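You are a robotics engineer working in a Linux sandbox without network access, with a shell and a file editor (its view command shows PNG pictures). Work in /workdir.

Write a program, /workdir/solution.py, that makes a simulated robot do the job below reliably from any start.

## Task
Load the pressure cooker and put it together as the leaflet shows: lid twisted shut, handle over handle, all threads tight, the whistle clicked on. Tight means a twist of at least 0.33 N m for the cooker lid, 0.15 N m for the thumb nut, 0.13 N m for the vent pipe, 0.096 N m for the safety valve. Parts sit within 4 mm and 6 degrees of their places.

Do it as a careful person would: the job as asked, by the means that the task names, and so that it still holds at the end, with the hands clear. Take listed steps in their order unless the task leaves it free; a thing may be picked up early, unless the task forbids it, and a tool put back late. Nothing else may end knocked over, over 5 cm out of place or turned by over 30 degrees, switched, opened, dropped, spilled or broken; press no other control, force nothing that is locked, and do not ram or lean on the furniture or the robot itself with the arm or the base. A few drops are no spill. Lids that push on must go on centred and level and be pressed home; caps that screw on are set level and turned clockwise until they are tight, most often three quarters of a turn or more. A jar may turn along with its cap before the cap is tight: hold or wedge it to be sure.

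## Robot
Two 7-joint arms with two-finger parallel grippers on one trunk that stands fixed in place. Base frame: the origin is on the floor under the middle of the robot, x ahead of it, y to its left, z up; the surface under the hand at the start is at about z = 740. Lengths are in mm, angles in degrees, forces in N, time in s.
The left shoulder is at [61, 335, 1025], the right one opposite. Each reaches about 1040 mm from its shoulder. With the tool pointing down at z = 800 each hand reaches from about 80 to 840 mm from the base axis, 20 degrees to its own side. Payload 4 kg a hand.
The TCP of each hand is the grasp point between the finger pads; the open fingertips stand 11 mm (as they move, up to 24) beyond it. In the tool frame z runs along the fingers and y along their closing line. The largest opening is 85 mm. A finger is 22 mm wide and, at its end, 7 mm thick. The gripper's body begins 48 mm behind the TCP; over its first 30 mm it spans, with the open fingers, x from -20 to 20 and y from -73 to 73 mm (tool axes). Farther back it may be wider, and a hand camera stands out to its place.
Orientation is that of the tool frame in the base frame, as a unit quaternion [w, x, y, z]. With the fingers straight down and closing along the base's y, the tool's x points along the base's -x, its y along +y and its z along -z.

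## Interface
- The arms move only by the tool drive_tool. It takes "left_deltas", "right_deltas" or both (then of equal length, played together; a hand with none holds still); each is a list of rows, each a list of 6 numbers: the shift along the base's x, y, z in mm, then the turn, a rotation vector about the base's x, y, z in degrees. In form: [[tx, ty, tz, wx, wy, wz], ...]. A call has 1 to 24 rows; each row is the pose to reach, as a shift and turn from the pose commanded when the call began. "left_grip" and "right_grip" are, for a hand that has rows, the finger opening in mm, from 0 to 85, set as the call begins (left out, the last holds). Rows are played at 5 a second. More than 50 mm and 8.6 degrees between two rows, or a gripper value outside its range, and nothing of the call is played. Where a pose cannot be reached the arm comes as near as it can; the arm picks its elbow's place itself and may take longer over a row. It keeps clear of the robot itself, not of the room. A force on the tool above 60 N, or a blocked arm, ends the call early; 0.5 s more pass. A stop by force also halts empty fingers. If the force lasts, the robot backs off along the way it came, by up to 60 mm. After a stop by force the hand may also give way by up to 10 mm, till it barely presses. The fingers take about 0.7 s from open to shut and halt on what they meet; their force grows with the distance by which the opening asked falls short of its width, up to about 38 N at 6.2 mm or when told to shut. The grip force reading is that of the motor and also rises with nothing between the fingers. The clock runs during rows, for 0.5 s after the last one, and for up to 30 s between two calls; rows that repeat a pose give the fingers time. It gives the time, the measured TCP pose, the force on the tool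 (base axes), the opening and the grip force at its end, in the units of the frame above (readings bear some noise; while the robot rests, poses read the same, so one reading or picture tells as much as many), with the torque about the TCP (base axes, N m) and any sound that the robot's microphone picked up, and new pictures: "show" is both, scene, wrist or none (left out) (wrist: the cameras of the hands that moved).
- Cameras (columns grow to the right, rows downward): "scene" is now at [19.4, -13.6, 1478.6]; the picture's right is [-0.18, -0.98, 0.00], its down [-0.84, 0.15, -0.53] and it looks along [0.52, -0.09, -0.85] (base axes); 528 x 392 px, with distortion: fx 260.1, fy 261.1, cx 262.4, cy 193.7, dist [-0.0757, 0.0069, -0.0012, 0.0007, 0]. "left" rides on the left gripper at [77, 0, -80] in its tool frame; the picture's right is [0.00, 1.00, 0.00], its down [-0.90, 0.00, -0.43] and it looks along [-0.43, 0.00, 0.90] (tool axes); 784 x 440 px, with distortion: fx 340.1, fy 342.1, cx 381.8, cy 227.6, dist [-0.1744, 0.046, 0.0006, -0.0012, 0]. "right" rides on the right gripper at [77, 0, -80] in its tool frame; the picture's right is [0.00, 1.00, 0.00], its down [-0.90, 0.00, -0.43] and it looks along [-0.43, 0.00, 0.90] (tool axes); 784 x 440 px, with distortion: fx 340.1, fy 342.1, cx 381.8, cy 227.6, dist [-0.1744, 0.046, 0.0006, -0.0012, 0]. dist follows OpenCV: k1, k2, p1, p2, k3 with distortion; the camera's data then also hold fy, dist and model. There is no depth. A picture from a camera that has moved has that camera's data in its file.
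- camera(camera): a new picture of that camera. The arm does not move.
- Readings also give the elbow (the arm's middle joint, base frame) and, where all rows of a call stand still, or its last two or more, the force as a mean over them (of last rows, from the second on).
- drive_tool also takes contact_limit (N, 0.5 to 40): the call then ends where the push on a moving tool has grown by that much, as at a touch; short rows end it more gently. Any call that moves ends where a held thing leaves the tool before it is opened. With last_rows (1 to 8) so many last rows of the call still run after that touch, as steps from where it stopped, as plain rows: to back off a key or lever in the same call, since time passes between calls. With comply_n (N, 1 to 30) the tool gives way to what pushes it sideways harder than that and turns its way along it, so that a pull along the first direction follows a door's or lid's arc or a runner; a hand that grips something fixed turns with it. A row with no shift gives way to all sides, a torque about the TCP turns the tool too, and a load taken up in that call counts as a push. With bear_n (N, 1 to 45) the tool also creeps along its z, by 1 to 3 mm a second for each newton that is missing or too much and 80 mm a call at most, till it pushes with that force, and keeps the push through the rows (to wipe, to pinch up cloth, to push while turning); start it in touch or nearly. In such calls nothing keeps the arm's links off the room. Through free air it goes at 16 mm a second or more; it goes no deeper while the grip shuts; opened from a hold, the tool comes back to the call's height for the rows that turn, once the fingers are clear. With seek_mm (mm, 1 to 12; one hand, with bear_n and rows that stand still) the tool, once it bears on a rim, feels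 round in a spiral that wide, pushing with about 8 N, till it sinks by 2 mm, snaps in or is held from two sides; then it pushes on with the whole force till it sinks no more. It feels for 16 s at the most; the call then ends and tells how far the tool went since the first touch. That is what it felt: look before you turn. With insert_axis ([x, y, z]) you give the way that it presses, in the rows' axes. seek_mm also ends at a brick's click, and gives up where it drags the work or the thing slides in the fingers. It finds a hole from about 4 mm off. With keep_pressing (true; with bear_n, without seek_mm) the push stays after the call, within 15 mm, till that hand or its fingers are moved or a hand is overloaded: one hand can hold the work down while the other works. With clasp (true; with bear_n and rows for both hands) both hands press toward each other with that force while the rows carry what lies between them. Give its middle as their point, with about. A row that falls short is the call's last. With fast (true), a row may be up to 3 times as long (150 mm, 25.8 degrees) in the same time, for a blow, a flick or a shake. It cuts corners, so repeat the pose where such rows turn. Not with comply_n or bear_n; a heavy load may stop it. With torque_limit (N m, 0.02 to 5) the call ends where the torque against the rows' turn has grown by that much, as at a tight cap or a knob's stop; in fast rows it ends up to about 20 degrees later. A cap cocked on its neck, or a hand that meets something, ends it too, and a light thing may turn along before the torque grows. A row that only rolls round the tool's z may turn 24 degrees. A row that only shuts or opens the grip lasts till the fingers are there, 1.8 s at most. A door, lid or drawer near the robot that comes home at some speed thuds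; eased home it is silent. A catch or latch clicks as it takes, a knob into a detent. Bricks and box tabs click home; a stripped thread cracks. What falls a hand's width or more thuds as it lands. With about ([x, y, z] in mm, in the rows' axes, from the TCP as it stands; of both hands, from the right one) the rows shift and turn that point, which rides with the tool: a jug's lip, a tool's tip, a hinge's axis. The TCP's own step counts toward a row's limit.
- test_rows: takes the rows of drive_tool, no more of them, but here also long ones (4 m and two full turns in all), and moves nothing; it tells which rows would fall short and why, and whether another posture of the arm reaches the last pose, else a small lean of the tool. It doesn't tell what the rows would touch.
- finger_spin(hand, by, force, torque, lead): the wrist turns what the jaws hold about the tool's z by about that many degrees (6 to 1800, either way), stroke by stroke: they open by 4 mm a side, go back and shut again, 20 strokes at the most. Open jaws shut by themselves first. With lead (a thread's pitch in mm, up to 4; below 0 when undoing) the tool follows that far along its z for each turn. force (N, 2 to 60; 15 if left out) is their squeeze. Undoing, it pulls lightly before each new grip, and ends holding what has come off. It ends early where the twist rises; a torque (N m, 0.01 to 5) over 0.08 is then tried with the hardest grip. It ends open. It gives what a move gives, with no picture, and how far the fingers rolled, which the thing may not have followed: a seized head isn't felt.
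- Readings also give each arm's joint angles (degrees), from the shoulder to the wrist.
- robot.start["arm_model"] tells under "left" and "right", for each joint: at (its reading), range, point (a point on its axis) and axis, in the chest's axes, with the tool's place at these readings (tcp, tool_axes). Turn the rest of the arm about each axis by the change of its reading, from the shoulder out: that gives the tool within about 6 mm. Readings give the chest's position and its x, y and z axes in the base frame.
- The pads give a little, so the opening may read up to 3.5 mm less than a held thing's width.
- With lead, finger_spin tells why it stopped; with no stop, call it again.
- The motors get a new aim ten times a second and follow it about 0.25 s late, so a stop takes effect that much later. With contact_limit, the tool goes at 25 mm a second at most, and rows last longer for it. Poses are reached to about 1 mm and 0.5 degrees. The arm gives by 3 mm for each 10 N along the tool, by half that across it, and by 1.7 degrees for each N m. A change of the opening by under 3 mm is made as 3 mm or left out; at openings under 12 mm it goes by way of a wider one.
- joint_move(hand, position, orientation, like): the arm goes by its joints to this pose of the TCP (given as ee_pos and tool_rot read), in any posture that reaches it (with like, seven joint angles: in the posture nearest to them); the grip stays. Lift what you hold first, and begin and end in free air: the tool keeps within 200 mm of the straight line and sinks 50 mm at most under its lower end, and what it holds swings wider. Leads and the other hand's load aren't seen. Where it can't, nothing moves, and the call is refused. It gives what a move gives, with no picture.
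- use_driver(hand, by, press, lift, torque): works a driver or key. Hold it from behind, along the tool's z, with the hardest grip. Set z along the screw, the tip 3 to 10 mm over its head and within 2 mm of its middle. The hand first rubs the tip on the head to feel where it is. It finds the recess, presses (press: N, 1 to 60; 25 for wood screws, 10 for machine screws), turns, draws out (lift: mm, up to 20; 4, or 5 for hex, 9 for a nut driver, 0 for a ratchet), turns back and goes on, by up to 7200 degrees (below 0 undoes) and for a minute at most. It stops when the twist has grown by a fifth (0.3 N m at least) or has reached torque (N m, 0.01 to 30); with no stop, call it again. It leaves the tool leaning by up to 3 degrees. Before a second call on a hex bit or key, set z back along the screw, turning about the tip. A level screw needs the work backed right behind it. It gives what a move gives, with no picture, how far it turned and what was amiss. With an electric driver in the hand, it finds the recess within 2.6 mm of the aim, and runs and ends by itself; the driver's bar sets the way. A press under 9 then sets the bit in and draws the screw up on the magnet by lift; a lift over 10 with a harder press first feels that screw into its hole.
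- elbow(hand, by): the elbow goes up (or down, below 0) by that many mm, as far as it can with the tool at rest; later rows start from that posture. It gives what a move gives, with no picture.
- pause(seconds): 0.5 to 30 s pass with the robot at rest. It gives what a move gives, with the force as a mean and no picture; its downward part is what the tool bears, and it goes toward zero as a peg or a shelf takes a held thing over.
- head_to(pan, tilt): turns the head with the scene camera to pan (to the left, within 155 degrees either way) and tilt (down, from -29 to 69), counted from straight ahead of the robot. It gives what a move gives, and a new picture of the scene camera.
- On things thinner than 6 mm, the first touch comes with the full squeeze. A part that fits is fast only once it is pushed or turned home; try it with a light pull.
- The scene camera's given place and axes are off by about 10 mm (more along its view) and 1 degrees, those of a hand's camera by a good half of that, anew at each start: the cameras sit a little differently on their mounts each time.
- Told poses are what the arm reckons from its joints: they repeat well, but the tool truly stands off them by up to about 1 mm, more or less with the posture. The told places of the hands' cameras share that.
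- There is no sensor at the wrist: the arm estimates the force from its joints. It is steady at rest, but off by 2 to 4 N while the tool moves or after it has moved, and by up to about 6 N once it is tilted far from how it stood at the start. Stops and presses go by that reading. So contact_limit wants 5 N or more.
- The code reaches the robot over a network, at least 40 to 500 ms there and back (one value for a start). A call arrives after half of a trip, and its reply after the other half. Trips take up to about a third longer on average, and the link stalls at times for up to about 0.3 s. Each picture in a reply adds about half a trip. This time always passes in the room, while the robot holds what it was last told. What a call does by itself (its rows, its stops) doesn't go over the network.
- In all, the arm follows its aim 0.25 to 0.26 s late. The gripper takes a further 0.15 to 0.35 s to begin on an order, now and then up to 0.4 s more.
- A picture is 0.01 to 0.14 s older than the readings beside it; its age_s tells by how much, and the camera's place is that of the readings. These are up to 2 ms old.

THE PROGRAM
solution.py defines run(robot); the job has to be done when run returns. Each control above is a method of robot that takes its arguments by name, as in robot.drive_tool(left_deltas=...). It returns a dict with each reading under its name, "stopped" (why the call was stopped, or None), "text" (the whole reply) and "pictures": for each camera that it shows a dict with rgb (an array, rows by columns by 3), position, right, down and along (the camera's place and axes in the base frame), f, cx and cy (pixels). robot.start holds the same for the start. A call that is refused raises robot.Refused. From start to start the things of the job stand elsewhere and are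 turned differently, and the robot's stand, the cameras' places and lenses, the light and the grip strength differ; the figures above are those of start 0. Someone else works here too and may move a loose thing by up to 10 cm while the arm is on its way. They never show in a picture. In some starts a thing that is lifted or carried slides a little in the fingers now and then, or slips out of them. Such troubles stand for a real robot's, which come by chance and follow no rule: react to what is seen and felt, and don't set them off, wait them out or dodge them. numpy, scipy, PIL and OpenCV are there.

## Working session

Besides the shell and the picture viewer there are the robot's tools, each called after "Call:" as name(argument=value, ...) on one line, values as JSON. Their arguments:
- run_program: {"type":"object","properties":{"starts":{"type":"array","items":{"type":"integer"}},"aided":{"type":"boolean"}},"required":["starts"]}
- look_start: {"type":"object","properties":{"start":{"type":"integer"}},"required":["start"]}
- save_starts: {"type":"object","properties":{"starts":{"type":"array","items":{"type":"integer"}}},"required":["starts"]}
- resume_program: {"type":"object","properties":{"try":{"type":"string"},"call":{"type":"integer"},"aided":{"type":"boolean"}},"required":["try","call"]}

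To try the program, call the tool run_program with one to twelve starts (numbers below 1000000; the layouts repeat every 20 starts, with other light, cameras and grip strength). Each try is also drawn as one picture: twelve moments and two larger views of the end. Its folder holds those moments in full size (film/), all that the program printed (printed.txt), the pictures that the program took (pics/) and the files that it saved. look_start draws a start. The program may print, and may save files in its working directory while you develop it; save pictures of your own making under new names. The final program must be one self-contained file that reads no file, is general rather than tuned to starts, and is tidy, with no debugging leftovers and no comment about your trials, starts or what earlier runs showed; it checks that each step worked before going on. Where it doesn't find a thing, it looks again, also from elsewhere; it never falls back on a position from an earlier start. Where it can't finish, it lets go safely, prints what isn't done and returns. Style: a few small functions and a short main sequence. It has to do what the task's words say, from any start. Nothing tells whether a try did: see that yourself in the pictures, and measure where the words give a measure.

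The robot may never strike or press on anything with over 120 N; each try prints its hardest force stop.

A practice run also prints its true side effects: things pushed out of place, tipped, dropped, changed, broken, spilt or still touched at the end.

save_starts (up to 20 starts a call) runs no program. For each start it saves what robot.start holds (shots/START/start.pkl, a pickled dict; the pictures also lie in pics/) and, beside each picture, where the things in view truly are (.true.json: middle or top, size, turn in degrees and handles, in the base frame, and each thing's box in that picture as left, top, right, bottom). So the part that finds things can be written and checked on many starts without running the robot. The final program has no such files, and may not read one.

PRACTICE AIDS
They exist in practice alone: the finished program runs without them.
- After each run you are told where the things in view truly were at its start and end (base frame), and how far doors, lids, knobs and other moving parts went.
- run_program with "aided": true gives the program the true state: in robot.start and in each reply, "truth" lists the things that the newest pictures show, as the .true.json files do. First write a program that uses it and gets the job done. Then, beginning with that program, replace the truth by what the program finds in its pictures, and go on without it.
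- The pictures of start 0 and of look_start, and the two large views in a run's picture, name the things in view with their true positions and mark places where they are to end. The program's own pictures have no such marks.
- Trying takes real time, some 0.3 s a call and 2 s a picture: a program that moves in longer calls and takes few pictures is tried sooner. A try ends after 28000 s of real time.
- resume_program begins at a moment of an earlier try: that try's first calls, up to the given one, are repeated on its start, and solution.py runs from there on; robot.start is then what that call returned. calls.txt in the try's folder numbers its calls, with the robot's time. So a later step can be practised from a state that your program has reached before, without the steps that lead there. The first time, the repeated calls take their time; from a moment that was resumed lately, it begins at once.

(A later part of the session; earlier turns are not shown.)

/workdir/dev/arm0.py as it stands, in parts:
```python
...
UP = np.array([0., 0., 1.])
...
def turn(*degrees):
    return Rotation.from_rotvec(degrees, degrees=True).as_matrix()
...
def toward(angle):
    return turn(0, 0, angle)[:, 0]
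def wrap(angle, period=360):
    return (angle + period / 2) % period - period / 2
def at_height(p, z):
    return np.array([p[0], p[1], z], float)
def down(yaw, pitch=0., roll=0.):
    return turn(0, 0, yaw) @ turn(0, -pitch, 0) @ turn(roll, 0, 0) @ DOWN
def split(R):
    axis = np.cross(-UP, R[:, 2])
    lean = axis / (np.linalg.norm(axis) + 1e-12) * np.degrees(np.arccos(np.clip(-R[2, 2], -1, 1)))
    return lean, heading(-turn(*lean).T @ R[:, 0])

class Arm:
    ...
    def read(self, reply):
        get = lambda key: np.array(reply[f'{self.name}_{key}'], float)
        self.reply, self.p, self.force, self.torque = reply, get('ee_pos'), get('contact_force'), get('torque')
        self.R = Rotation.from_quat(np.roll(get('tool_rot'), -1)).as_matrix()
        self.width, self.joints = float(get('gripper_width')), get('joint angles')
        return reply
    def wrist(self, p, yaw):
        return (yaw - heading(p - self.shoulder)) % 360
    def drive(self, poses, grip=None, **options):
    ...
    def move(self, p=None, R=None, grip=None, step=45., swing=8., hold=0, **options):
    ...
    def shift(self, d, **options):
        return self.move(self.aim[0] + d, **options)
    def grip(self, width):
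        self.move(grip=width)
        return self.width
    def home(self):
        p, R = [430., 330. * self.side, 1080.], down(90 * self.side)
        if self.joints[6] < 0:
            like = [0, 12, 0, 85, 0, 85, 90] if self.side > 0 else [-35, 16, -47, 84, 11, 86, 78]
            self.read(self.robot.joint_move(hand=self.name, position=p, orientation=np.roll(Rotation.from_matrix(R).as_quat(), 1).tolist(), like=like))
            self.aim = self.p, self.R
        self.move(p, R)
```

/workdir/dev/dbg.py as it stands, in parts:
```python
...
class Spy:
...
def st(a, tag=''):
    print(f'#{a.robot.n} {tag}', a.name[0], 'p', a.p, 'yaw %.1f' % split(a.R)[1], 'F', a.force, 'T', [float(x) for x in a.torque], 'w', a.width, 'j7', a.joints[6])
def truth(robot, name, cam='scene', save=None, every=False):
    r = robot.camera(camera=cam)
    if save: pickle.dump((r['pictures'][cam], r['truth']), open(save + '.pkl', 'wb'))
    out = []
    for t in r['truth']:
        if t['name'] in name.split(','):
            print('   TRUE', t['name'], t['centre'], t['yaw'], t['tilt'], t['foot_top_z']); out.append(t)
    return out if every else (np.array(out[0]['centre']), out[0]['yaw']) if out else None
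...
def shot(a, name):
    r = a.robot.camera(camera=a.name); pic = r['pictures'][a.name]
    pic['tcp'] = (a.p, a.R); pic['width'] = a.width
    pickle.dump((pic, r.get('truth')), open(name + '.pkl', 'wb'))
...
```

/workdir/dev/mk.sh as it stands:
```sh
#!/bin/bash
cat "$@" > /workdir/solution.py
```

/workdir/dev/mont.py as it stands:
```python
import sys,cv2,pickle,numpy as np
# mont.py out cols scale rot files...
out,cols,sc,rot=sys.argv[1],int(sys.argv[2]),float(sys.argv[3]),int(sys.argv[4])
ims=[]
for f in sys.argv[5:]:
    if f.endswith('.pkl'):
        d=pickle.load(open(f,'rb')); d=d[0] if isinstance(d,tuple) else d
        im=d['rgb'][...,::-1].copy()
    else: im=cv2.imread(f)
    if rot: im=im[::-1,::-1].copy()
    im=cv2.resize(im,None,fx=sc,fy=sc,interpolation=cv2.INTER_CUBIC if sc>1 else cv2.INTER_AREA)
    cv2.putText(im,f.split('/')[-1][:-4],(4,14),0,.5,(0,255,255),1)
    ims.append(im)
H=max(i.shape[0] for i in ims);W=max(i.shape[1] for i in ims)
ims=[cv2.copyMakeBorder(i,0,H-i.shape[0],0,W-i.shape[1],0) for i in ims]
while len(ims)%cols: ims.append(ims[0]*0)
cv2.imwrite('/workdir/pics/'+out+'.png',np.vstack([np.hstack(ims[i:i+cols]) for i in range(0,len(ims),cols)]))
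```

Call:
resume_program(try="010_start0", call=102, aided=true)

```text
start 0: the program ran to its end; ended at 184 s after 28 calls; force stops 0; side effects: none; picture: runs/011_start0/film.png
truly, at the start (base frame, mm): pressure cooker middle [465.0, -88.0, 805.0], turned -88.0 degrees; ring trivet middle [353.0, -303.0, 752.0], turned -91.0 degrees; dal pan middle [512.0, -334.0, 765.0], turned -91.0 degrees; rice pan middle [355.0, -461.0, 765.0], turned -91.0 degrees; pan cover middle [354.0, 150.0, 757.0], turned -86.0 degrees; gasket middle [512.0, -334.0, 755.0], turned -91.0 degrees; lid handle middle [618.0, 110.0, 757.0], turned 104.0 degrees; fibre washer middle [309.0, 351.0, 753.0], turned -86.0 degrees; fibre washer middle [312.0, 299.0, 753.0], turned -86.0 degrees; cooker lid middle [499.0, 274.0, 770.0], turned -176.0 degrees; thumb nut middle [362.0, 351.0, 750.0], turned -86.0 degrees; thumb nut middle [365.0, 299.0, 750.0], turned -86.0 degrees; vent pipe middle [559.0, -494.0, 760.0], turned -91.0 degrees; safety valve middle [331.0, 246.0, 752.0], turned -86.0 degrees; whistle weight middle [484.0, -492.0, 761.0], turned -91.0 degrees; cooker pans tray middle [447.0, -386.0, 746.0], turned -91.0 degrees
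truly, at the end (base frame, mm): pressure cooker middle [465.0, -88.0, 805.0], turned -88.0 degrees; lid handle middle [618.0, 110.0, 757.0], turned 104.0 degrees; fibre washer middle [309.0, 351.0, 753.0], turned -86.0 degrees; fibre washer middle [312.0, 299.0, 753.0], turned -86.0 degrees; cooker lid middle [429.0, -89.0, 883.0], turned -87.0 degrees; thumb nut middle [362.0, 351.0, 750.0], turned -86.0 degrees; thumb nut middle [365.0, 299.0, 750.0], turned -86.0 degrees; vent pipe middle [559.0, -494.0, 760.0], turned -91.0 degrees; safety valve middle [331.0, 246.0, 752.0], turned -86.0 degrees; whistle weight middle [484.0, -492.0, 761.0], turned -91.0 degrees; cooker pans tray middle [446.0, -386.0, 746.0], turned -91.0 degrees; cooker lid tray middle [441.0, 238.0, 746.0], turned -86.0 degrees; cooker leaflet middle [827.0, -192.0, 873.0], turned -96.0 degrees
0, -79.0, 884.0] -52.0 0 [858.0, 911.0]
#6 twist l p [411.8 -90.  909.4] yaw 160.0 F [-2.3 -0.3  6.5] T [0.19, -0.02, 0.19] w 29.5 j7 -28.0
   TRUE pressure cooker [465.0, -88.0, 805.0] -88.0 0 [740.0, 870.0]
   TRUE cooker lid [426.0, -80.0, 884.0] -57.0 0 [857.0, 910.0]
#8 twist l p [411.8 -90.  909.3] yaw 154.9 F [-2.6 -0.5  7.3] T [0.29, -0.04, 0.28] w 29.5 j7 -23.7
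   TRUE pressure cooker [465.0, -88.0, 805.0] -88.0 0 [740.0, 870.0]
   TRUE cooker lid [427.0, -81.0, 884.0] -62.0 0 [857.0, 910.0]
#10 twist l p [411.8 -90.  909.2] yaw 150.1 F [-2.2 -1.2  6.2] T [0.2, -0.02, 0.26] w 29.5 j7 -19.5
   TRUE pressure cooker [465.0, -88.0, 805.0] -88.0 0 [740.0, 870.0]
   TRUE cooker lid [428.0, -83.0, 884.0] -66.0 0 [857.0, 910.0]
#12 twist l p [411.9 -90.  909. ] yaw 145.1 F [-2.8 -1.2  8. ] T [0.35, -0.04, 0.37] w 29.5 j7 -15.1
   TRUE pressure cooker [465.0, -88.0, 805.0] -88.0 0 [740.0, 870.0]
   TRUE cooker lid [428.0, -84.0, 884.0] -71.0 0 [857.0, 910.0]
#14 twist l p [412. -90. 909.] yaw 140.5 F [-3.5 -0.6  7. ] T [0.3, -0.2, 0.46] w 29.5 j7 -11.1
   TRUE pressure cooker [465.0, -88.0, 805.0] -88.0 0 [740.0, 870.0]
   TRUE cooker lid [429.0, -85.0, 884.0] -76.0 0 [857.0, 910.0]
#16 twist l p [412.  -90.1 908.9] yaw 135.6 F [-3.6 -0.8  7.1] T [0.24, -0.19, 0.46] w 29.5 j7 -6.8
   TRUE pressure cooker [465.0, -88.0, 805.0] -88.0 0 [740.0, 870.0]
   TRUE cooker lid [429.0, -87.0, 884.0] -81.0 0 [857.0, 910.0]
#18 twist l p [411.9 -90.1 908.8] yaw 130.5 F [-3.4  0.   7.3] T [-0.07, -0.03, 0.35] w 29.5 j7 -2.4
   TRUE pressure cooker [465.0, -88.0, 805.0] -88.0 0 [740.0, 870.0]
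   TRUE cooker lid [429.0, -89.0, 883.0] -86.0 0 [857.0, 910.0]
#20 twist l p [412.2 -90.5 908.5] yaw 125.4 F [-3.9  0.9  7.9] T [0.0, -0.22, 0.38] w 30.1 j7 2.1
   TRUE pressure cooker [465.0, -88.0, 805.0] -88.0 0 [740.0, 870.0]
   TRUE cooker lid [429.0, -89.0, 883.0] -87.0 0 [857.0, 910.0]
#22 twist l p [412.3 -91.  908.6] yaw 120.4 F [-2.3 -1.4  6.7] T [-0.07, -0.23, 0.25] w 30.1 j7 6.4
   TRUE pressure cooker [465.0, -88.0, 805.0] -88.0 0 [740.0, 870.0]
   TRUE cooker lid [429.0, -89.0, 883.0] -87.0 0 [857.0, 910.0]
#24 twist l p [412.1 -90.9 908.3] yaw 115.3 F [-2.1 -1.3  5.7] T [-0.08, -0.18, 0.23] w 29.5 j7 10.7
   TRUE pressure cooker [465.0, -88.0, 805.0] -88.0 0 [740.0, 870.0]
   TRUE cooker lid [429.0, -89.0, 883.0] -87.0 0 [857.0, 910.0]
   TRUE pressure cooker [465.0, -88.0, 805.0] -88.0 0 [740.0, 870.0]
   TRUE cooker lid [429.0, -89.0, 883.0] -87.0 0 [857.0, 910.0]
```

```bash
cd /workdir/dev; head -8 ../runs/011_start0/printed.txt; cat > m3.py <<'EOF'
def run(robot):
    robot = Spy(robot)
    L, R = Arm(robot, 'left'), Arm(robot, 'right')
    L.grip(44); L.shift(40 * UP)
    P = np.array([411.7, -90, 857.5]); b = 48
    g = P + 79 * toward(b)
    L.move(g + 90 * UP, down(b + 180), grip=40); st(L)
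    L.move(g + (22 + 23) * UP, contact_limit=6); L.grip(0); st(L, 'gripped')
    shot(L, 'bracket')
    for i in range(16):
        d = -8 if i < 5 else -2
        L.drive([(P + turn(0, 0, d * k) @ (L.aim[0] - P), turn(0, 0, d * k) @ L.aim[1]) for k in (.25, .5, .75, 1, 1, 1)]); st(L, 'twist')
        t = truth(robot, 'cooker lid,pressure cooker', 'left', every=True)
        if abs(L.torque[2]) > 1.3: break
    L.grip(44); L.shift(80 * UP)
    truth(robot, 'cooker lid,pressure cooker', 'left', 'twisted')
EOF
./mk.sh arm0.py dbg.py m3.py
```

```text
#1 press l p [411.9 -89.9 909.7] yaw 174.8 F [-2.1  1.   6.7] T [0.15, -0.06, 0.14] w 29.5 j7 -40.8
#2 twist l p [411.9 -89.9 909.6] yaw 170.1 F [-2.7  0.6  6.6] T [0.13, 0.0, 0.14] w 29.5 j7 -36.8
   TRUE pressure cooker [465.0, -88.0, 805.0] -88.0 0 [740.0, 870.0]
   TRUE cooker lid [424.0, -77.0, 884.0] -46.0 0 [858.0, 911.0]
#4 twist l p [411.9 -90.  909.5] yaw 164.8 F [-1.7 -0.5  6.2] T [0.11, 0.07, 0.18] w 29.5 j7 -32.2
   TRUE pressure cooker [465.0, -88.0, 805.0] -88.0 0 [740.0, 870.0]
   TRUE cooker lid [425.0, -79.0, 884.0] -52.0 0 [858.0, 911.0]
#6 twist l p [411.8 -90.  909.4] yaw 160.0 F [-2.3 -0.3  6.5] T [0.19, -0.02, 0.19] w 29.5 j7 -28.0
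```

Call:
resume_program(try="010_start0", call=102, aided=true)

```text
start 0: the program ran to its end; ended at 204 s after 41 calls; force stops 0; side effects: none; picture: runs/012_start0/film.png
truly, at the start (base frame, mm): pressure cooker middle [465.0, -88.0, 805.0], turned -88.0 degrees; ring trivet middle [353.0, -303.0, 752.0], turned -91.0 degrees; dal pan middle [512.0, -334.0, 765.0], turned -91.0 degrees; rice pan middle [355.0, -461.0, 765.0], turned -91.0 degrees; pan cover middle [354.0, 150.0, 757.0], turned -86.0 degrees; gasket middle [512.0, -334.0, 755.0], turned -91.0 degrees; lid handle middle [618.0, 110.0, 757.0], turned 104.0 degrees; fibre washer middle [309.0, 351.0, 753.0], turned -86.0 degrees; fibre washer middle [312.0, 299.0, 753.0], turned -86.0 degrees; cooker lid middle [499.0, 274.0, 770.0], turned -176.0 degrees; thumb nut middle [362.0, 351.0, 750.0], turned -86.0 degrees; thumb nut middle [365.0, 299.0, 750.0], turned -86.0 degrees; vent pipe middle [559.0, -494.0, 760.0], turned -91.0 degrees; safety valve middle [331.0, 246.0, 752.0], turned -86.0 degrees; whistle weight middle [484.0, -492.0, 761.0], turned -91.0 degrees; cooker pans tray middle [447.0, -386.0, 746.0], turned -91.0 degrees
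truly, at the end (base frame, mm): pressure cooker middle [462.0, -104.0, 805.0], turned -105.0 degrees; lid handle middle [618.0, 110.0, 757.0], turned 104.0 degrees; fibre washer middle [309.0, 351.0, 753.0], turned -86.0 degrees; fibre washer middle [312.0, 299.0, 753.0], turned -86.0 degrees; cooker lid middle [428.0, -95.0, 883.0], turned -103.0 degrees; thumb nut middle [362.0, 351.0, 750.0], turned -86.0 degrees; thumb nut middle [365.0, 299.0, 750.0], turned -86.0 degrees; vent pipe middle [559.0, -494.0, 760.0], turned -91.0 degrees; safety valve middle [331.0, 246.0, 752.0], turned -86.0 degrees; whistle weight middle [484.0, -492.0, 761.0], turned -91.0 degrees; cooker pans tray middle [446.0, -386.0, 746.0], turned -91.0 degrees; cooker leaflet middle [827.0, -192.0, 873.0], turned -96.0 degrees; cooker lid tray middle [441.0, 238.0, 746.0], turned -86.0 degrees
.0]
#19 twist l p [490.3 -84.  902.1] yaw -175.4 F [-0.9 -1.1 -3.4] T [-0.24, 0.04, 0.38] w 23.9 j7 -44.0
   TRUE pressure cooker [464.0, -91.0, 805.0] -90.0 0 [740.0, 870.0]
   TRUE cooker lid [428.0, -89.0, 884.0] -85.0 0 [857.0, 910.0]
#21 twist l p [490.5 -86.6 901.8] yaw -177.4 F [-0.1  0.2 -4.4] T [-0.19, 0.16, 0.17] w 23.9 j7 -42.5
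   TRUE pressure cooker [465.0, -92.0, 805.0] -92.0 0 [740.0, 870.0]
   TRUE cooker lid [429.0, -90.0, 884.0] -87.0 0 [857.0, 910.0]
#23 twist l p [490.2 -89.6 901.8] yaw -179.4 F [ 0.2 -1.2 -3.8] T [-0.23, 0.43, 0.42] w 23.9 j7 -40.9
   TRUE pressure cooker [464.0, -93.0, 805.0] -92.0 0 [740.0, 870.0]
   TRUE cooker lid [428.0, -91.0, 884.0] -89.0 0 [857.0, 910.0]
#25 twist l p [490.1 -92.5 901.9] yaw 178.3 F [-0.5 -0.5 -3.3] T [-0.21, 0.27, 0.32] w 23.9 j7 -39.1
   TRUE pressure cooker [464.0, -94.0, 805.0] -94.0 0 [740.0, 870.0]
   TRUE cooker lid [428.0, -91.0, 884.0] -91.0 0 [857.0, 910.0]
#27 twist l p [490.6 -95.1 902. ] yaw 176.6 F [-0.3  1.5 -3.7] T [-0.43, 0.05, 0.24] w 23.9 j7 -37.7
   TRUE pressure cooker [465.0, -95.0, 805.0] -95.0 0 [740.0, 870.0]
   TRUE cooker lid [429.0, -92.0, 884.0] -93.0 0 [857.0, 910.0]
#29 twist l p [490.2 -98.  901.8] yaw 174.5 F [ 0.  -0.8 -4.2] T [-0.28, 0.12, 0.35] w 23.9 j7 -36.1
   TRUE pressure cooker [464.0, -97.0, 805.0] -97.0 0 [740.0, 870.0]
   TRUE cooker lid [428.0, -93.0, 884.0] -95.0 0 [857.0, 910.0]
#31 twist l p [ 489.6 -100.4  902. ] yaw 172.5 F [-0.3 -0.8 -3.9] T [-0.23, 0.29, 0.34] w 23.9 j7 -34.6
   TRUE pressure cooker [463.0, -99.0, 805.0] -99.0 0 [740.0, 870.0]
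   TRUE cooker lid [428.0, -93.0, 884.0] -97.0 0 [857.0, 910.0]
#33 twist l p [ 489.5 -103.2  902.2] yaw 170.7 F [-0.5  0.9 -3.7] T [-0.13, 0.2, 0.37] w 23.9 j7 -33.1
   TRUE pressure cooker [463.0, -101.0, 805.0] -101.0 0 [740.0, 870.0]
   TRUE cooker lid [428.0, -94.0, 884.0] -99.0 0 [857.0, 910.0]
#35 twist l p [ 488.6 -106.1  902. ] yaw 168.5 F [-2.8  0.6 -3.6] T [-0.2, 0.23, 0.39] w 23.9 j7 -31.4
   TRUE pressure cooker [463.0, -103.0, 805.0] -103.0 0 [740.0, 870.0]
   TRUE cooker lid [428.0, -94.0, 884.0] -101.0 0 [857.0, 910.0]
#37 twist l p [ 488.  -108.4  901.9] yaw 166.6 F [-1.1  0.3 -3.4] T [-0.13, 0.0, 0.42] w 23.9 j7 -29.9
   TRUE pressure cooker [462.0, -104.0, 805.0] -105.0 0 [740.0, 870.0]
   TRUE cooker lid [428.0, -95.0, 884.0] -103.0 0 [857.0, 910.0]
   TRUE pressure cooker [462.0, -104.0, 805.0] -105.0 0 [740.0, 870.0]
   TRUE cooker lid [428.0, -95.0, 883.0] -103.0 0 [857.0, 910.0]
```

```bash
cd /workdir; head -28 runs/012_start0/printed.txt | cut -c1-130
```

```text
#3  l p [464.8 -30.6 947.6] yaw -131.9 F [-1.3 -1.7 -0.7] T [0.15, -0.24, -0.04] w 40.0 j7 -79.8
#5 gripped l p [464.6 -30.5 902.6] yaw -132.1 F [-1.1 -0.4  0.2] T [0.02, -0.31, 0.11] w 23.9 j7 -78.8
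#7 twist l p [472.2 -38.8 902.4] yaw -140.1 F [-2.   0.7 -0.9] T [-0.1, -0.34, -0.11] w 23.9 j7 -72.2
   TRUE pressure cooker [465.0, -88.0, 805.0] -88.0 0 [740.0, 870.0]
   TRUE cooker lid [425.0, -78.0, 884.0] -50.0 0 [858.0, 911.0]
#9 twist l p [478.7 -47.5 902.1] yaw -148.1 F [-3.1  2.1 -0.7] T [-0.17, -0.13, -0.15] w 23.9 j7 -65.7
   TRUE pressure cooker [465.0, -88.0, 805.0] -88.0 0 [740.0, 870.0]
   TRUE cooker lid [426.0, -80.0, 884.0] -58.0 0 [857.0, 910.0]
#11 twist l p [483.9 -57.5 902.2] yaw -156.1 F [-1.   2.  -1.2] T [-0.3, -0.13, -0.03] w 23.9 j7 -59.2
   TRUE pressure cooker [465.0, -88.0, 805.0] -88.0 0 [740.0, 870.0]
   TRUE cooker lid [428.0, -83.0, 884.0] -66.0 0 [857.0, 910.0]
#13 twist l p [487.7 -67.4 902. ] yaw -163.9 F [-0.8  2.4 -1.6] T [-0.11, -0.06, 0.07] w 23.9 j7 -53.0
   TRUE pressure cooker [465.0, -88.0, 805.0] -88.0 0 [740.0, 870.0]
   TRUE cooker lid [428.0, -85.0, 884.0] -74.0 0 [857.0, 910.0]
#15 twist l p [490.3 -78.5 901.9] yaw -172.0 F [-0.9  1.6 -3. ] T [-0.28, -0.09, 0.04] w 23.9 j7 -46.6
   TRUE pressure cooker [465.0, -88.0, 805.0] -88.0 0 [740.0, 870.0]
   TRUE cooker lid [429.0, -87.0, 884.0] -82.0 0 [857.0, 910.0]
#17 twist l p [490.4 -81.4 901.9] yaw -173.5 F [-0.5  0.5 -4. ] T [-0.12, -0.07, 0.16] w 23.9 j7 -45.4
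   TRUE pressure cooker [465.0, -90.0, 805.0] -89.0 0 [740.0, 870.0]
   TRUE cooker lid [429.0, -88.0, 884.0] -83.0 0 [857.0, 910.0]
#19 twist l p [490.3 -84.  902.1] yaw -175.4 F [-0.9 -1.1 -3.4] T [-0.24, 0.04, 0.38] w 23.9 j7 -44.0
   TRUE pressure cooker [464.0, -91.0, 805.0] -90.0 0 [740.0, 870.0]
   TRUE cooker lid [428.0, -89.0, 884.0] -85.0 0 [857.0, 910.0]
#21 twist l p [490.5 -86.6 901.8] yaw -177.4 F [-0.1  0.2 -4.4] T [-0.19, 0.16, 0.17] w 23.9 j7 -42.5
   TRUE pressure cooker [465.0, -92.0, 805.0] -92.0 0 [740.0, 870.0]
   TRUE cooker lid [429.0, -90.0, 884.0] -87.0 0 [857.0, 910.0]
#23 twist l p [490.2 -89.6 901.8] yaw -179.4 F [ 0.2 -1.2 -3.8] T [-0.23, 0.43, 0.42] w 23.9 j7 -40.9
   TRUE pressure cooker [464.0, -93.0, 805.0] -92.0 0 [740.0, 870.0]
```

```bash
cd /workdir/dev; cat > m3.py <<'EOF'
def run(robot):
    robot = Spy(robot)
    L, R = Arm(robot, 'left'), Arm(robot, 'right')
    L.grip(44); L.shift(40 * UP)
    P = np.array([411.7, -90, 857.5]); b = 48
    g = P + 79 * toward(b)
    L.move(g + 90 * UP, down(b + 180), grip=40)
    L.move(g + (20 + 23) * UP, contact_limit=6); L.grip(0); st(L, 'gripped')
    p0, R0 = L.aim; tot = 0
    for i in range(13):
        d = -17 if i < 2 else -2.5
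        L.drive([(at_height(P + turn(0, 0, tot + d * k) @ (p0 - P), L.aim[0][2]), turn(0, 0, tot + d * k) @ R0) for k in (.25, .5, .75, 1, 1, 1)], bear_n=28); tot += d
        t = {t['name']: t for t in robot.camera(camera='left')['truth']}
        r = L.p - P
        print(tot, 'lid', t['cooker lid']['yaw'], 'pot', t['pressure cooker']['yaw'], t['pressure cooker']['centre'], 'F', L.force, 'Tz %.2f' % L.torque[2], 'Taxis %.2f' % (L.torque[2] + np.cross(r, L.force)[2] / 1000), L.width, L.p[2])
    L.grip(44); L.shift(80 * UP)
    truth(robot, 'cooker lid,pressure cooker', 'left', 'twisted')
EOF
./mk.sh arm0.py dbg.py m3.py
```

```text
(no output)
```

Call:
resume_program(try="010_start0", call=102, aided=true)

```text
start 0: the program ran to its end; ended at 196 s after 34 calls; force stops 0; side effects: none; picture: runs/013_start0/film.png
truly, at the start (base frame, mm): pressure cooker middle [465.0, -88.0, 805.0], turned -88.0 degrees; ring trivet middle [353.0, -303.0, 752.0], turned -91.0 degrees; dal pan middle [512.0, -334.0, 765.0], turned -91.0 degrees; rice pan middle [355.0, -461.0, 765.0], turned -91.0 degrees; pan cover middle [354.0, 150.0, 757.0], turned -86.0 degrees; gasket middle [512.0, -334.0, 755.0], turned -91.0 degrees; lid handle middle [618.0, 110.0, 757.0], turned 104.0 degrees; fibre washer middle [309.0, 351.0, 753.0], turned -86.0 degrees; fibre washer middle [312.0, 299.0, 753.0], turned -86.0 degrees; cooker lid middle [499.0, 274.0, 770.0], turned -176.0 degrees; thumb nut middle [362.0, 351.0, 750.0], turned -86.0 degrees; thumb nut middle [365.0, 299.0, 750.0], turned -86.0 degrees; vent pipe middle [559.0, -494.0, 760.0], turned -91.0 degrees; safety valve middle [331.0, 246.0, 752.0], turned -86.0 degrees; whistle weight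 middle [484.0, -492.0, 761.0], turned -91.0 degrees; cooker pans tray middle [447.0, -386.0, 746.0], turned -91.0 degrees
truly, at the end (base frame, mm): pressure cooker middle [462.0, -104.0, 805.0], turned -105.0 degrees; lid handle middle [618.0, 110.0, 757.0], turned 104.0 degrees; fibre washer middle [309.0, 351.0, 753.0], turned -86.0 degrees; fibre washer middle [312.0, 299.0, 753.0], turned -86.0 degrees; cooker lid middle [427.0, -95.0, 883.0], turned -103.0 degrees; thumb nut middle [362.0, 351.0, 750.0], turned -86.0 degrees; thumb nut middle [365.0, 299.0, 750.0], turned -86.0 degrees; vent pipe middle [559.0, -494.0, 760.0], turned -91.0 degrees; safety valve middle [331.0, 246.0, 752.0], turned -86.0 degrees; whistle weight middle [484.0, -492.0, 761.0], turned -91.0 degrees; cooker pans tray middle [446.0, -386.0, 746.0], turned -91.0 degrees; cooker leaflet middle [827.0, -192.0, 873.0], turned -96.0 degrees; cooker lid tray middle [441.0, 238.0, 746.0], turned -86.0 degrees
#5 gripped l p [465.2 -30.  901.8] yaw -132.1 F [-0.6  1.   1.3] T [0.13, -0.24, 0.16] w 23.9 j7 -78.7
-17 lid -60.0 pot -88.0 [465.0, -88.0, 805.0] F [-5.8  5.1 27.7] Tz -0.46 Taxis 0.13 23.9 901.4
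-34 lid -76.0 pot -88.0 [465.0, -88.0, 805.0] F [-3.   6.1 27.8] Tz -0.16 Taxis 0.37 23.9 901.1
-36.5 lid -78.0 pot -88.0 [465.0, -88.0, 805.0] F [-2.6  6.  27.5] Tz -0.22 Taxis 0.29 23.9 901.0
-39.0 lid -81.0 pot -88.0 [465.0, -88.0, 805.0] F [-1.2  6.2 28.5] Tz -0.09 Taxis 0.42 23.9 900.9
-41.5 lid -84.0 pot -88.0 [465.0, -88.0, 805.0] F [ 0.4  6.1 27.2] Tz -0.20 Taxis 0.28 23.9 900.9
-44.0 lid -86.0 pot -88.0 [465.0, -88.0, 805.0] F [ 3.3  5.6 27.7] Tz -0.07 Taxis 0.36 23.9 900.8
-46.5 lid -87.0 pot -88.0 [465.0, -89.0, 805.0] F [ 1.4 10.2 29.2] Tz 0.59 Taxis 1.40 23.9 900.7
-49.0 lid -91.0 pot -92.0 [465.0, -92.0, 805.0] F [ 2.2 11.3 29.5] Tz 0.45 Taxis 1.36 23.9 900.9
-51.5 lid -93.0 pot -95.0 [465.0, -95.0, 805.0] F [ 4.6 10.4 27.6] Tz 0.73 Taxis 1.58 23.9 900.5
-54.0 lid -96.0 pot -97.0 [464.0, -97.0, 805.0] F [ 5.7 11.1 28.6] Tz 0.51 Taxis 1.43 23.9 900.8
-56.5 lid -98.0 pot -100.0 [463.0, -99.0, 805.0] F [ 6.2 10.5 29.1] Tz 0.57 Taxis 1.47 23.9 900.6
-59.0 lid -101.0 pot -103.0 [462.0, -103.0, 805.0] F [ 8.1  9.1 28.5] Tz 0.60 Taxis 1.44 23.9 901.0
-61.5 lid -103.0 pot -105.0 [462.0, -104.0, 805.0] F [ 8.2  8.  27.7] Tz 0.68 Taxis 1.45 23.9 900.7
   TRUE pressure cooker [462.0, -104.0, 805.0] -105.0 0 [740.0, 870.0]
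   TRUE cooker lid [427.0, -95.0, 883.0] -103.0 0 [857.0, 910.0]
```

```bash
cd /workdir/dev
cat > m3.py <<'EOF'
def lidpose(robot, cam='scene', save=None):
    c, yaw = truth(robot, 'cooker lid', cam, save)
    return at_height(c - 18 * toward(yaw + 90), 856.7), yaw + 90
def settle(a, p, R):
    a.move(p, R)
    for i in range(3):
        e = p - a.p
        if np.linalg.norm(e[:2]) < .2: break
        a.shift(e)
    st(a, 'settled %d' % i)
def handle(robot, L):
    L.shift(60 * UP)
    c, yaw = truth(robot, 'lid handle')
    T = down(yaw + 270, 8)
    print(T[:, 0])
    g = c - 37 * T[:, 0] - (23 - 3.5) * T[:, 2]
    L.move(at_height(g, 1000) - [40, 0, 0], T, grip=45)
    L.move(g - 60 * T[:, 2]); shot(L, 'handle_above')
    L.move(g, contact_limit=6); L.grip(0); st(L, 'gripped'); shot(L, 'handle_grip')
    L.move(at_height(g, 980)); shot(L, 'handle_held')
    P, b = lidpose(robot)
    T = down(b + 180)
    L.move(P + 79 * toward(b) + 110 * UP, T); shot(L, 'handle_over')
    truth(robot, 'lid handle', 'left')
    seat = P + 79 * toward(b) + (30.5 + 6 + 19.5) * UP
    settle(L, seat + 26 * UP, T); shot(L, 'handle_near')
    truth(robot, 'lid handle', 'left')
    L.move(seat - 3 * UP, step=2, contact_limit=6); st(L, 'touch'); print('  above seat', L.p[2] - seat[2]); shot(L, 'handle_touch')
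    if L.p[2] - seat[2] > 4:
        L.move(hold=4, bear_n=12, seek_mm=4); st(L, 'seek'); print('  above seat', L.p[2] - seat[2]); shot(L, 'handle_seek')
    L.grip(42); L.shift(60 * UP)
    truth(robot, 'lid handle,cooker lid', 'left', 'handle_on')
def run(robot):
    robot = Spy(robot)
    L, R = Arm(robot, 'left'), Arm(robot, 'right')
    rows = [[0, 0, 0, 0, 0, -10 * i] for i in range(1, 25)]
    robot.test_rows(left_deltas=rows)
    robot.test_rows(left_deltas=[[0, 0, 0, 0, 0, 10 * i] for i in range(1, 25)])
    st(L); print(L.wrist(L.p, split(L.R)[1]))
    handle(robot, L)
EOF
./mk.sh arm0.py dbg.py m3.py; tail -4 ../runs/013_start0/calls.txt
```

```text
133 192.0 s camera
134 194.6 s drive_tool
135 195.8 s drive_tool
136 196.1 s camera
```

Call:
resume_program(try="013_start0", call=135, aided=true)

```text
start 0: the program ran to its end; ended at 248 s after 29 calls; force stops 0; side effects: none; picture: runs/014_start0/film.png
truly, at the start (base frame, mm): pressure cooker middle [465.0, -88.0, 805.0], turned -88.0 degrees; ring trivet middle [353.0, -303.0, 752.0], turned -91.0 degrees; dal pan middle [512.0, -334.0, 765.0], turned -91.0 degrees; rice pan middle [355.0, -461.0, 765.0], turned -91.0 degrees; pan cover middle [354.0, 150.0, 757.0], turned -86.0 degrees; gasket middle [512.0, -334.0, 755.0], turned -91.0 degrees; lid handle middle [618.0, 110.0, 757.0], turned 104.0 degrees; fibre washer middle [309.0, 351.0, 753.0], turned -86.0 degrees; fibre washer middle [312.0, 299.0, 753.0], turned -86.0 degrees; cooker lid middle [499.0, 274.0, 770.0], turned -176.0 degrees; thumb nut middle [362.0, 351.0, 750.0], turned -86.0 degrees; thumb nut middle [365.0, 299.0, 750.0], turned -86.0 degrees; vent pipe middle [559.0, -494.0, 760.0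], turned -91.0 degrees; safety valve middle [331.0, 246.0, 752.0], turned -86.0 degrees; whistle weight middle [484.0, -492.0, 761.0], turned -91.0 degrees; cooker pans tray middle [447.0, -386.0, 746.0], turned -91.0 degrees
truly, at the end (base frame, mm): pressure cooker middle [462.0, -104.0, 805.0], turned -105.0 degrees; lid handle middle [522.0, -116.0, 894.0], turned -104.0 degrees; fibre washer middle [309.0, 351.0, 753.0], turned -86.0 degrees; fibre washer middle [312.0, 299.0, 753.0], turned -86.0 degrees; cooker lid middle [427.0, -95.0, 883.0], turned -103.0 degrees; thumb nut middle [362.0, 351.0, 750.0], turned -86.0 degrees; thumb nut middle [365.0, 299.0, 750.0], turned -86.0 degrees; vent pipe middle [559.0, -494.0, 760.0], turned -91.0 degrees; safety valve middle [331.0, 246.0, 752.0], turned -86.0 degrees; whistle weight middle [484.0, -492.0, 761.0], turned -91.0 degrees; cooker pans tray middle [446.0, -386.0, 746.0], turned -91.0 degrees; cooker leaflet middle [827.0, -192.0, 873.0], turned -96.0 degrees; cooker lid tray middle [441.0, 238.0, 746.0], turned -86.0 degrees
  #1 test_rows: every row is in reach
  #2 test_rows: left hand would fall short: row 19, 20, 21, 22, 23, 24 (row 19: joint 7 at its end (1 is at the shoulder); short by 1.0 mm and 10.0 degrees; another posture of the arm reaches the last pose)
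#2  l p [ 478.6 -110.6  958.7] yaw 165.2 F [-0.9  0.4 -0.6] T [0.02, -0.21, 0.11] w 44.5 j7 -29.8
212.03950902999833
   TRUE lid handle [618.0, 110.0, 757.0] 104.0 8 [740.0, 775.0]
[-1.  -0.2 -0.1]
#9 gripped l p [651.3 118.8 782.1] yaw 14.1 F [-0.2 -0.3  1.2] T [-0.04, -0.06, 0.04] w 28.1 j7 125.4
   TRUE cooker lid [427.0, -95.0, 883.0] -103.0 0 [857.0, 910.0]
   TRUE lid handle [522.0, -117.0, 947.0] -103.0 16 [920.0, 975.0]
#20 settled 2 l p [ 485.6 -109.   938.8] yaw 166.7 F [ 0.3  0.8 -1.9] T [-0.01, 0.05, -0.04] w 28.1 j7 -30.7
   TRUE lid handle [522.0, -118.0, 914.0] -104.0 6 [900.0, 928.0]
  #23 drive_tool: stopped in row 10 (left hand): TOUCH; ONLINE
#23 touch l p [ 486.2 -109.3  924.8] yaw 166.8 F [-0.8 -0.1  0.4] T [-0.07, -0.11, 0.13] w 0.0 j7 -30.7
  above seat 12.099999999999909
  #25 drive_tool: the left tool went since the first touch: [-4.2, -3.1, 0.1]
#25 seek l p [ 481.8 -112.7  924.8] yaw 166.7 F [ 2.4 -4.7  6.9] T [0.13, -0.05, -0.02] w 0.0 j7 -31.3
  above seat 12.099999999999909
   TRUE lid handle [522.0, -116.0, 894.0] -104.0 0 [888.0, 901.0]
   TRUE cooker lid [427.0, -95.0, 883.0] -103.0 0 [857.0, 910.0]
```

```bash
cd /workdir/dev; python3 mont.py a 2 1 1 ../runs/014_start0/handle_{above,grip,over,near,touch,on}.pkl
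```

```text
(no output)
```

View /workdir/pics/a.png

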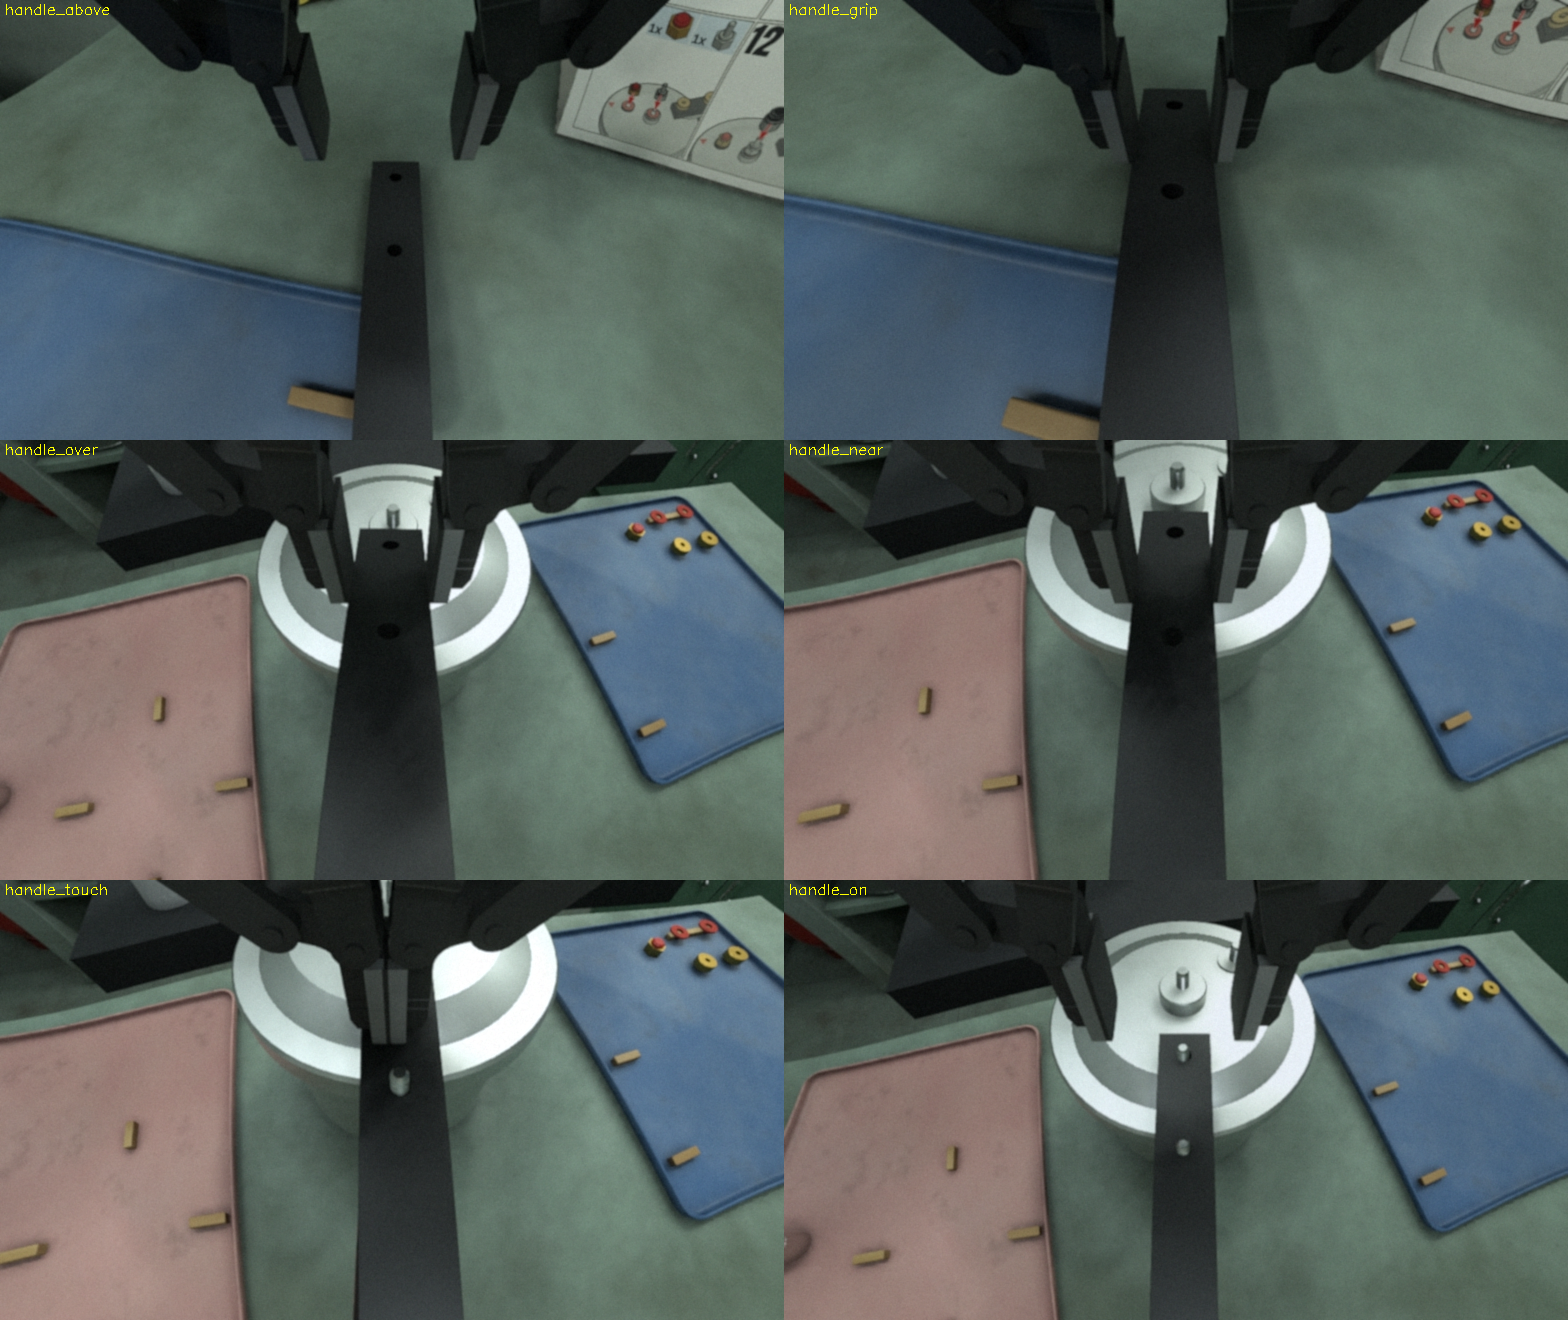

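```bash
cd /workdir/dev; cat > m4.py <<'EOF'
def lidpose(robot, cam='scene', save=None):
    c, yaw = truth(robot, 'cooker lid', cam, save)
    return at_height(c - 18 * toward(yaw + 90), 856.7), yaw + 90
def settle(a, p, R):
    a.move(p, R)
    for i in range(3):
        e = p - a.p
        if np.linalg.norm(e[:2]) < .25: break
        a.shift(e)
def spin(a, **kw):
    a.read(a.robot.finger_spin(hand=a.name, **kw)); a.aim = a.p, a.R; st(a, 'spun')
def small(robot, a, name, z0, tip, seat, top, torque=None, hexa=False, k=0, gw=0):
    a.move([400, 300 * a.side, 980], down(90 * a.side))
    ts = [t for t in robot.camera(camera=a.name)['truth'] if t['name'] == name and t['centre'][2] < 800]
    c, yaw = np.array(ts[0]['centre']), ts[0]['yaw']
    T = down(90 * a.side + (wrap(yaw + 90 - 90 * a.side, 60) if hexa else 0))
    if 'washer' in name: T = down(yaw + 180)
    h = tip + 23.3
    g = at_height(c, z0 + h)
    a.move(g + 40 * UP, T, grip=38); a.move(g, step=15); a.grip(gw); st(a, name)
    a.move(at_height(g, 980), step=30)
    T = down(90 * a.side)
    a.move(at_height(seat, 980), T)
    settle(a, at_height(seat, top + 3 + h), T); shot(a, name[:5] + '%d_over' % k)
    a.move(seat + (h - 3) * UP, step=1.5, contact_limit=6); print('  above seat', a.p[2] - h - seat[2]); shot(a, name[:5] + '%d_touch' % k)
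    if 'whistle' in name:
        a.move(seat + (h - 10) * UP, step=1.5, contact_limit=35); st(a); print('  above seat', a.p[2] - h - seat[2])
    if torque:
        spin(a, by=1440, force=20, torque=torque, lead=1); print('  above seat', a.p[2] - h - seat[2])
    a.grip(38); a.shift(50 * UP)
    for t in robot.camera(camera=a.name)['truth']:
        if t['name'] == name and t['centre'][2] > 800: print('   TRUE', t['name'], t['centre'], t['yaw'], t['tilt'], t['foot_top_z'])
    shot(a, name[:5] + '%d_on' % k)
def run(robot):
    robot = Spy(robot)
    L, R = Arm(robot, 'left'), Arm(robot, 'right')
    P, b = np.array([409.6, -90.7, 856.7]), -13.3
    at = lambda x, y, z: P + turn(0, 0, b) @ [x, y, z]
    print(at(54, 0, 42.5), at(104, 0, 42.5), at(-35, 35, 28.5))
    small(robot, L, 'thumb nut', 744, 3, at(54, 0, 42.5), P[2] + 52.5, .22)
    small(robot, L, 'thumb nut', 744, 3, at(104, 0, 42.5), P[2] + 52.5, .22, k=1)
    small(robot, L, 'fibre washer', 752, -.5, at(0, 0, 39), P[2] + 51.5)
    small(robot, L, 'fibre washer', 752, -.5, at(-35, 35, 28.5), P[2] + 41, k=1)
    small(robot, L, 'safety valve', 744, 3, at(-35, 35, 31), P[2] + 41, .14, True)
    L.home()
    small(robot, R, 'vent pipe', 744, 3, at(0, 0, 41.5), P[2] + 51.5, .19, True)
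    small(robot, R, 'whistle weight', 744, 8, at(0, 0, 56), P[2] + 74)
    R.home()
EOF
./mk.sh arm0.py dbg.py m4.py; tail -3 ../runs/014_start0/calls.txt
```

```text
162 246.3 s drive_tool
163 247.5 s drive_tool
164 247.8 s camera
```

Call:
resume_program(try="014_start0", call=163, aided=true)

```text
start 0: the program ran to its end; ended at 592 s after 129 calls; force stops 0; side effects: none; picture: runs/015_start0/film.png
truly, at the start (base frame, mm): pressure cooker middle [465.0, -88.0, 805.0], turned -88.0 degrees; ring trivet middle [353.0, -303.0, 752.0], turned -91.0 degrees; dal pan middle [512.0, -334.0, 765.0], turned -91.0 degrees; rice pan middle [355.0, -461.0, 765.0], turned -91.0 degrees; pan cover middle [354.0, 150.0, 757.0], turned -86.0 degrees; gasket middle [512.0, -334.0, 755.0], turned -91.0 degrees; lid handle middle [618.0, 110.0, 757.0], turned 104.0 degrees; fibre washer middle [309.0, 351.0, 753.0], turned -86.0 degrees; fibre washer middle [312.0, 299.0, 753.0], turned -86.0 degrees; cooker lid middle [499.0, 274.0, 770.0], turned -176.0 degrees; thumb nut middle [362.0, 351.0, 750.0], turned -86.0 degrees; thumb nut middle [365.0, 299.0, 750.0], turned -86.0 degrees; vent pipe middle [559.0, -494.0, 760.0], turned -91.0 degrees; safety valve middle [331.0, 246.0, 752.0], turned -86.0 degrees; whistle weight middle [484.0, -492.0, 761.0], turned -91.0 degrees; cooker pans tray middle [447.0, -386.0, 746.0], turned -91.0 degrees
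truly, at the end (base frame, mm): pressure cooker middle [461.0, -104.0, 805.0], turned -105.0 degrees; lid handle middle [522.0, -116.0, 894.0], turned -103.0 degrees; fibre washer middle [408.0, -90.0, 897.0], turned -155.0 degrees; fibre washer middle [384.0, -48.0, 887.0], turned -87.0 degrees; cooker lid middle [427.0, -94.0, 883.0], turned -103.0 degrees; thumb nut middle [462.0, -102.0, 911.0], turned 136.0 degrees; thumb nut middle [459.0, 15.0, 746.0], turned -88.0 degrees; vent pipe middle [700.0, 257.0, 748.0], turned 136.0 degrees; safety valve middle [384.0, -48.0, 898.0], turned 130.0 degrees; whistle weight middle [420.0, -37.0, 897.0], turned 101.0 degrees; cooker lid tray middle [441.0, 238.0, 746.0], turned -86.0 degrees; cooker pans tray middle [446.0, -386.0, 746.0], turned -91.0 degrees
 far as the arm can: row 10 (row 10: joint 6, 7 at its end (1 is at the shoulder); short by 3.0 mm and 0.0 degrees)
  above seat 23.100000000000023
  #35 finger_spin: heard: thud, thud | fingers rolled: 0.0 | strokes: 0 | stopped: the grip shut on nothing
#35 spun l p [458.3  14.3 946. ] yaw 91.8 F [-1.5 -0.3 -0.3] T [0.04, -0.21, 0.0] w 0.0 j7 4.8
  above seat 20.5
   TRUE thumb nut [462.0, -103.0, 911.0] 136.0 0 [905.0, 918.0]
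#44 fibre washer l p [309.4 350.8 774.8] yaw 94.1 F [-0.6 -1.4 -1.2] T [0.19, -0.04, 0.01] w 24.8 j7 -1.1
  #50 drive_tool: stopped in row 14 (left hand): TOUCH; ONLINE
  above seat 1.3999999999999773
   TRUE fibre washer [409.0, -91.0, 897.0] -90.0 0 [896.0, 899.0]
#60 fibre washer l p [312.3 299.3 774.6] yaw 93.7 F [-1.2 -1.3  0.1] T [0.19, -0.21, 0.13] w 24.8 j7 -8.9
  #65 drive_tool: stopped in row 5 (left hand): TOUCH; ONLINE
  above seat 13.200000000000045
   TRUE fibre washer [409.0, -91.0, 897.0] -90.0 0 [896.0, 899.0]
   TRUE fibre washer [386.0, -47.0, 887.0] -91.0 0 [886.0, 889.0]
#75 safety valve l p [331.3 245.9 770.2] yaw 64.0 F [-2.   0.2 -0.3] T [0.04, -0.35, 0.14] w 20.0 j7 16.3
  #83 drive_tool: stopped in row 9 (left hand): TOUCH; ONLINE
  above seat 5.100000000000023
  #85 finger_spin: fingers rolled: 890.0 | strokes: 6
#85 spun l p [384.3 -47.8 915.5] yaw -80.0 F [-2.2  0.  -0.8] T [-0.04, -0.3, -0.07] w 31.1 j7 173.5
  above seat 1.5
   TRUE safety valve [384.0, -48.0, 898.0] 130.0 0 [890.0, 907.0]
  #90 drive_tool: left hand out of reach, approached as far as the arm can: row 3 (row 3: joint 6, 7 at its end (1 is at the shoulder); short by 8.0 mm and 4.0 degrees)
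#95 vent pipe r p [ 559.9 -494.7  770.4] yaw -61.0 F [0.2 0.7 0.5] T [0.01, -0.07, -0.07] w 20.0 j7 104.3
  #103 drive_tool: stopped in row 7 (right hand): TOUCH (hand on the other arm); ONLINE
  above seat 14.0
  #105 finger_spin: heard: thud | fingers rolled: 220.0 | strokes: 2 | stopped: the grip shut on nothing
#105 spun r p [414.  -93.6 934.8] yaw -132.5 F [-1.1 -0.3  1.4] T [0.0, -0.3, -0.09] w 0.0 j7 -11.2
  above seat 10.299999999999955
#114 whistle weight r p [ 483.9 -492.4  775.9] yaw -90.0 F [0.9 0.9 0.9] T [-0.05, 0.06, 0.03] w 26.8 j7 58.3
  #122 drive_tool: stopped in row 7 (right hand): TOUCH (hand on the other arm); ONLINE
  above seat 17.799999999999955
#124  r p [408.9 -88.2 940.5] yaw -90.9 F [-2.7  3.1 11.3] T [0.02, -0.23, 0.03] w 26.8 j7 23.3
  above seat -3.5
   TRUE whistle weight [420.0, -37.0, 897.0] 101.0 90 [879.0, 914.0]
```

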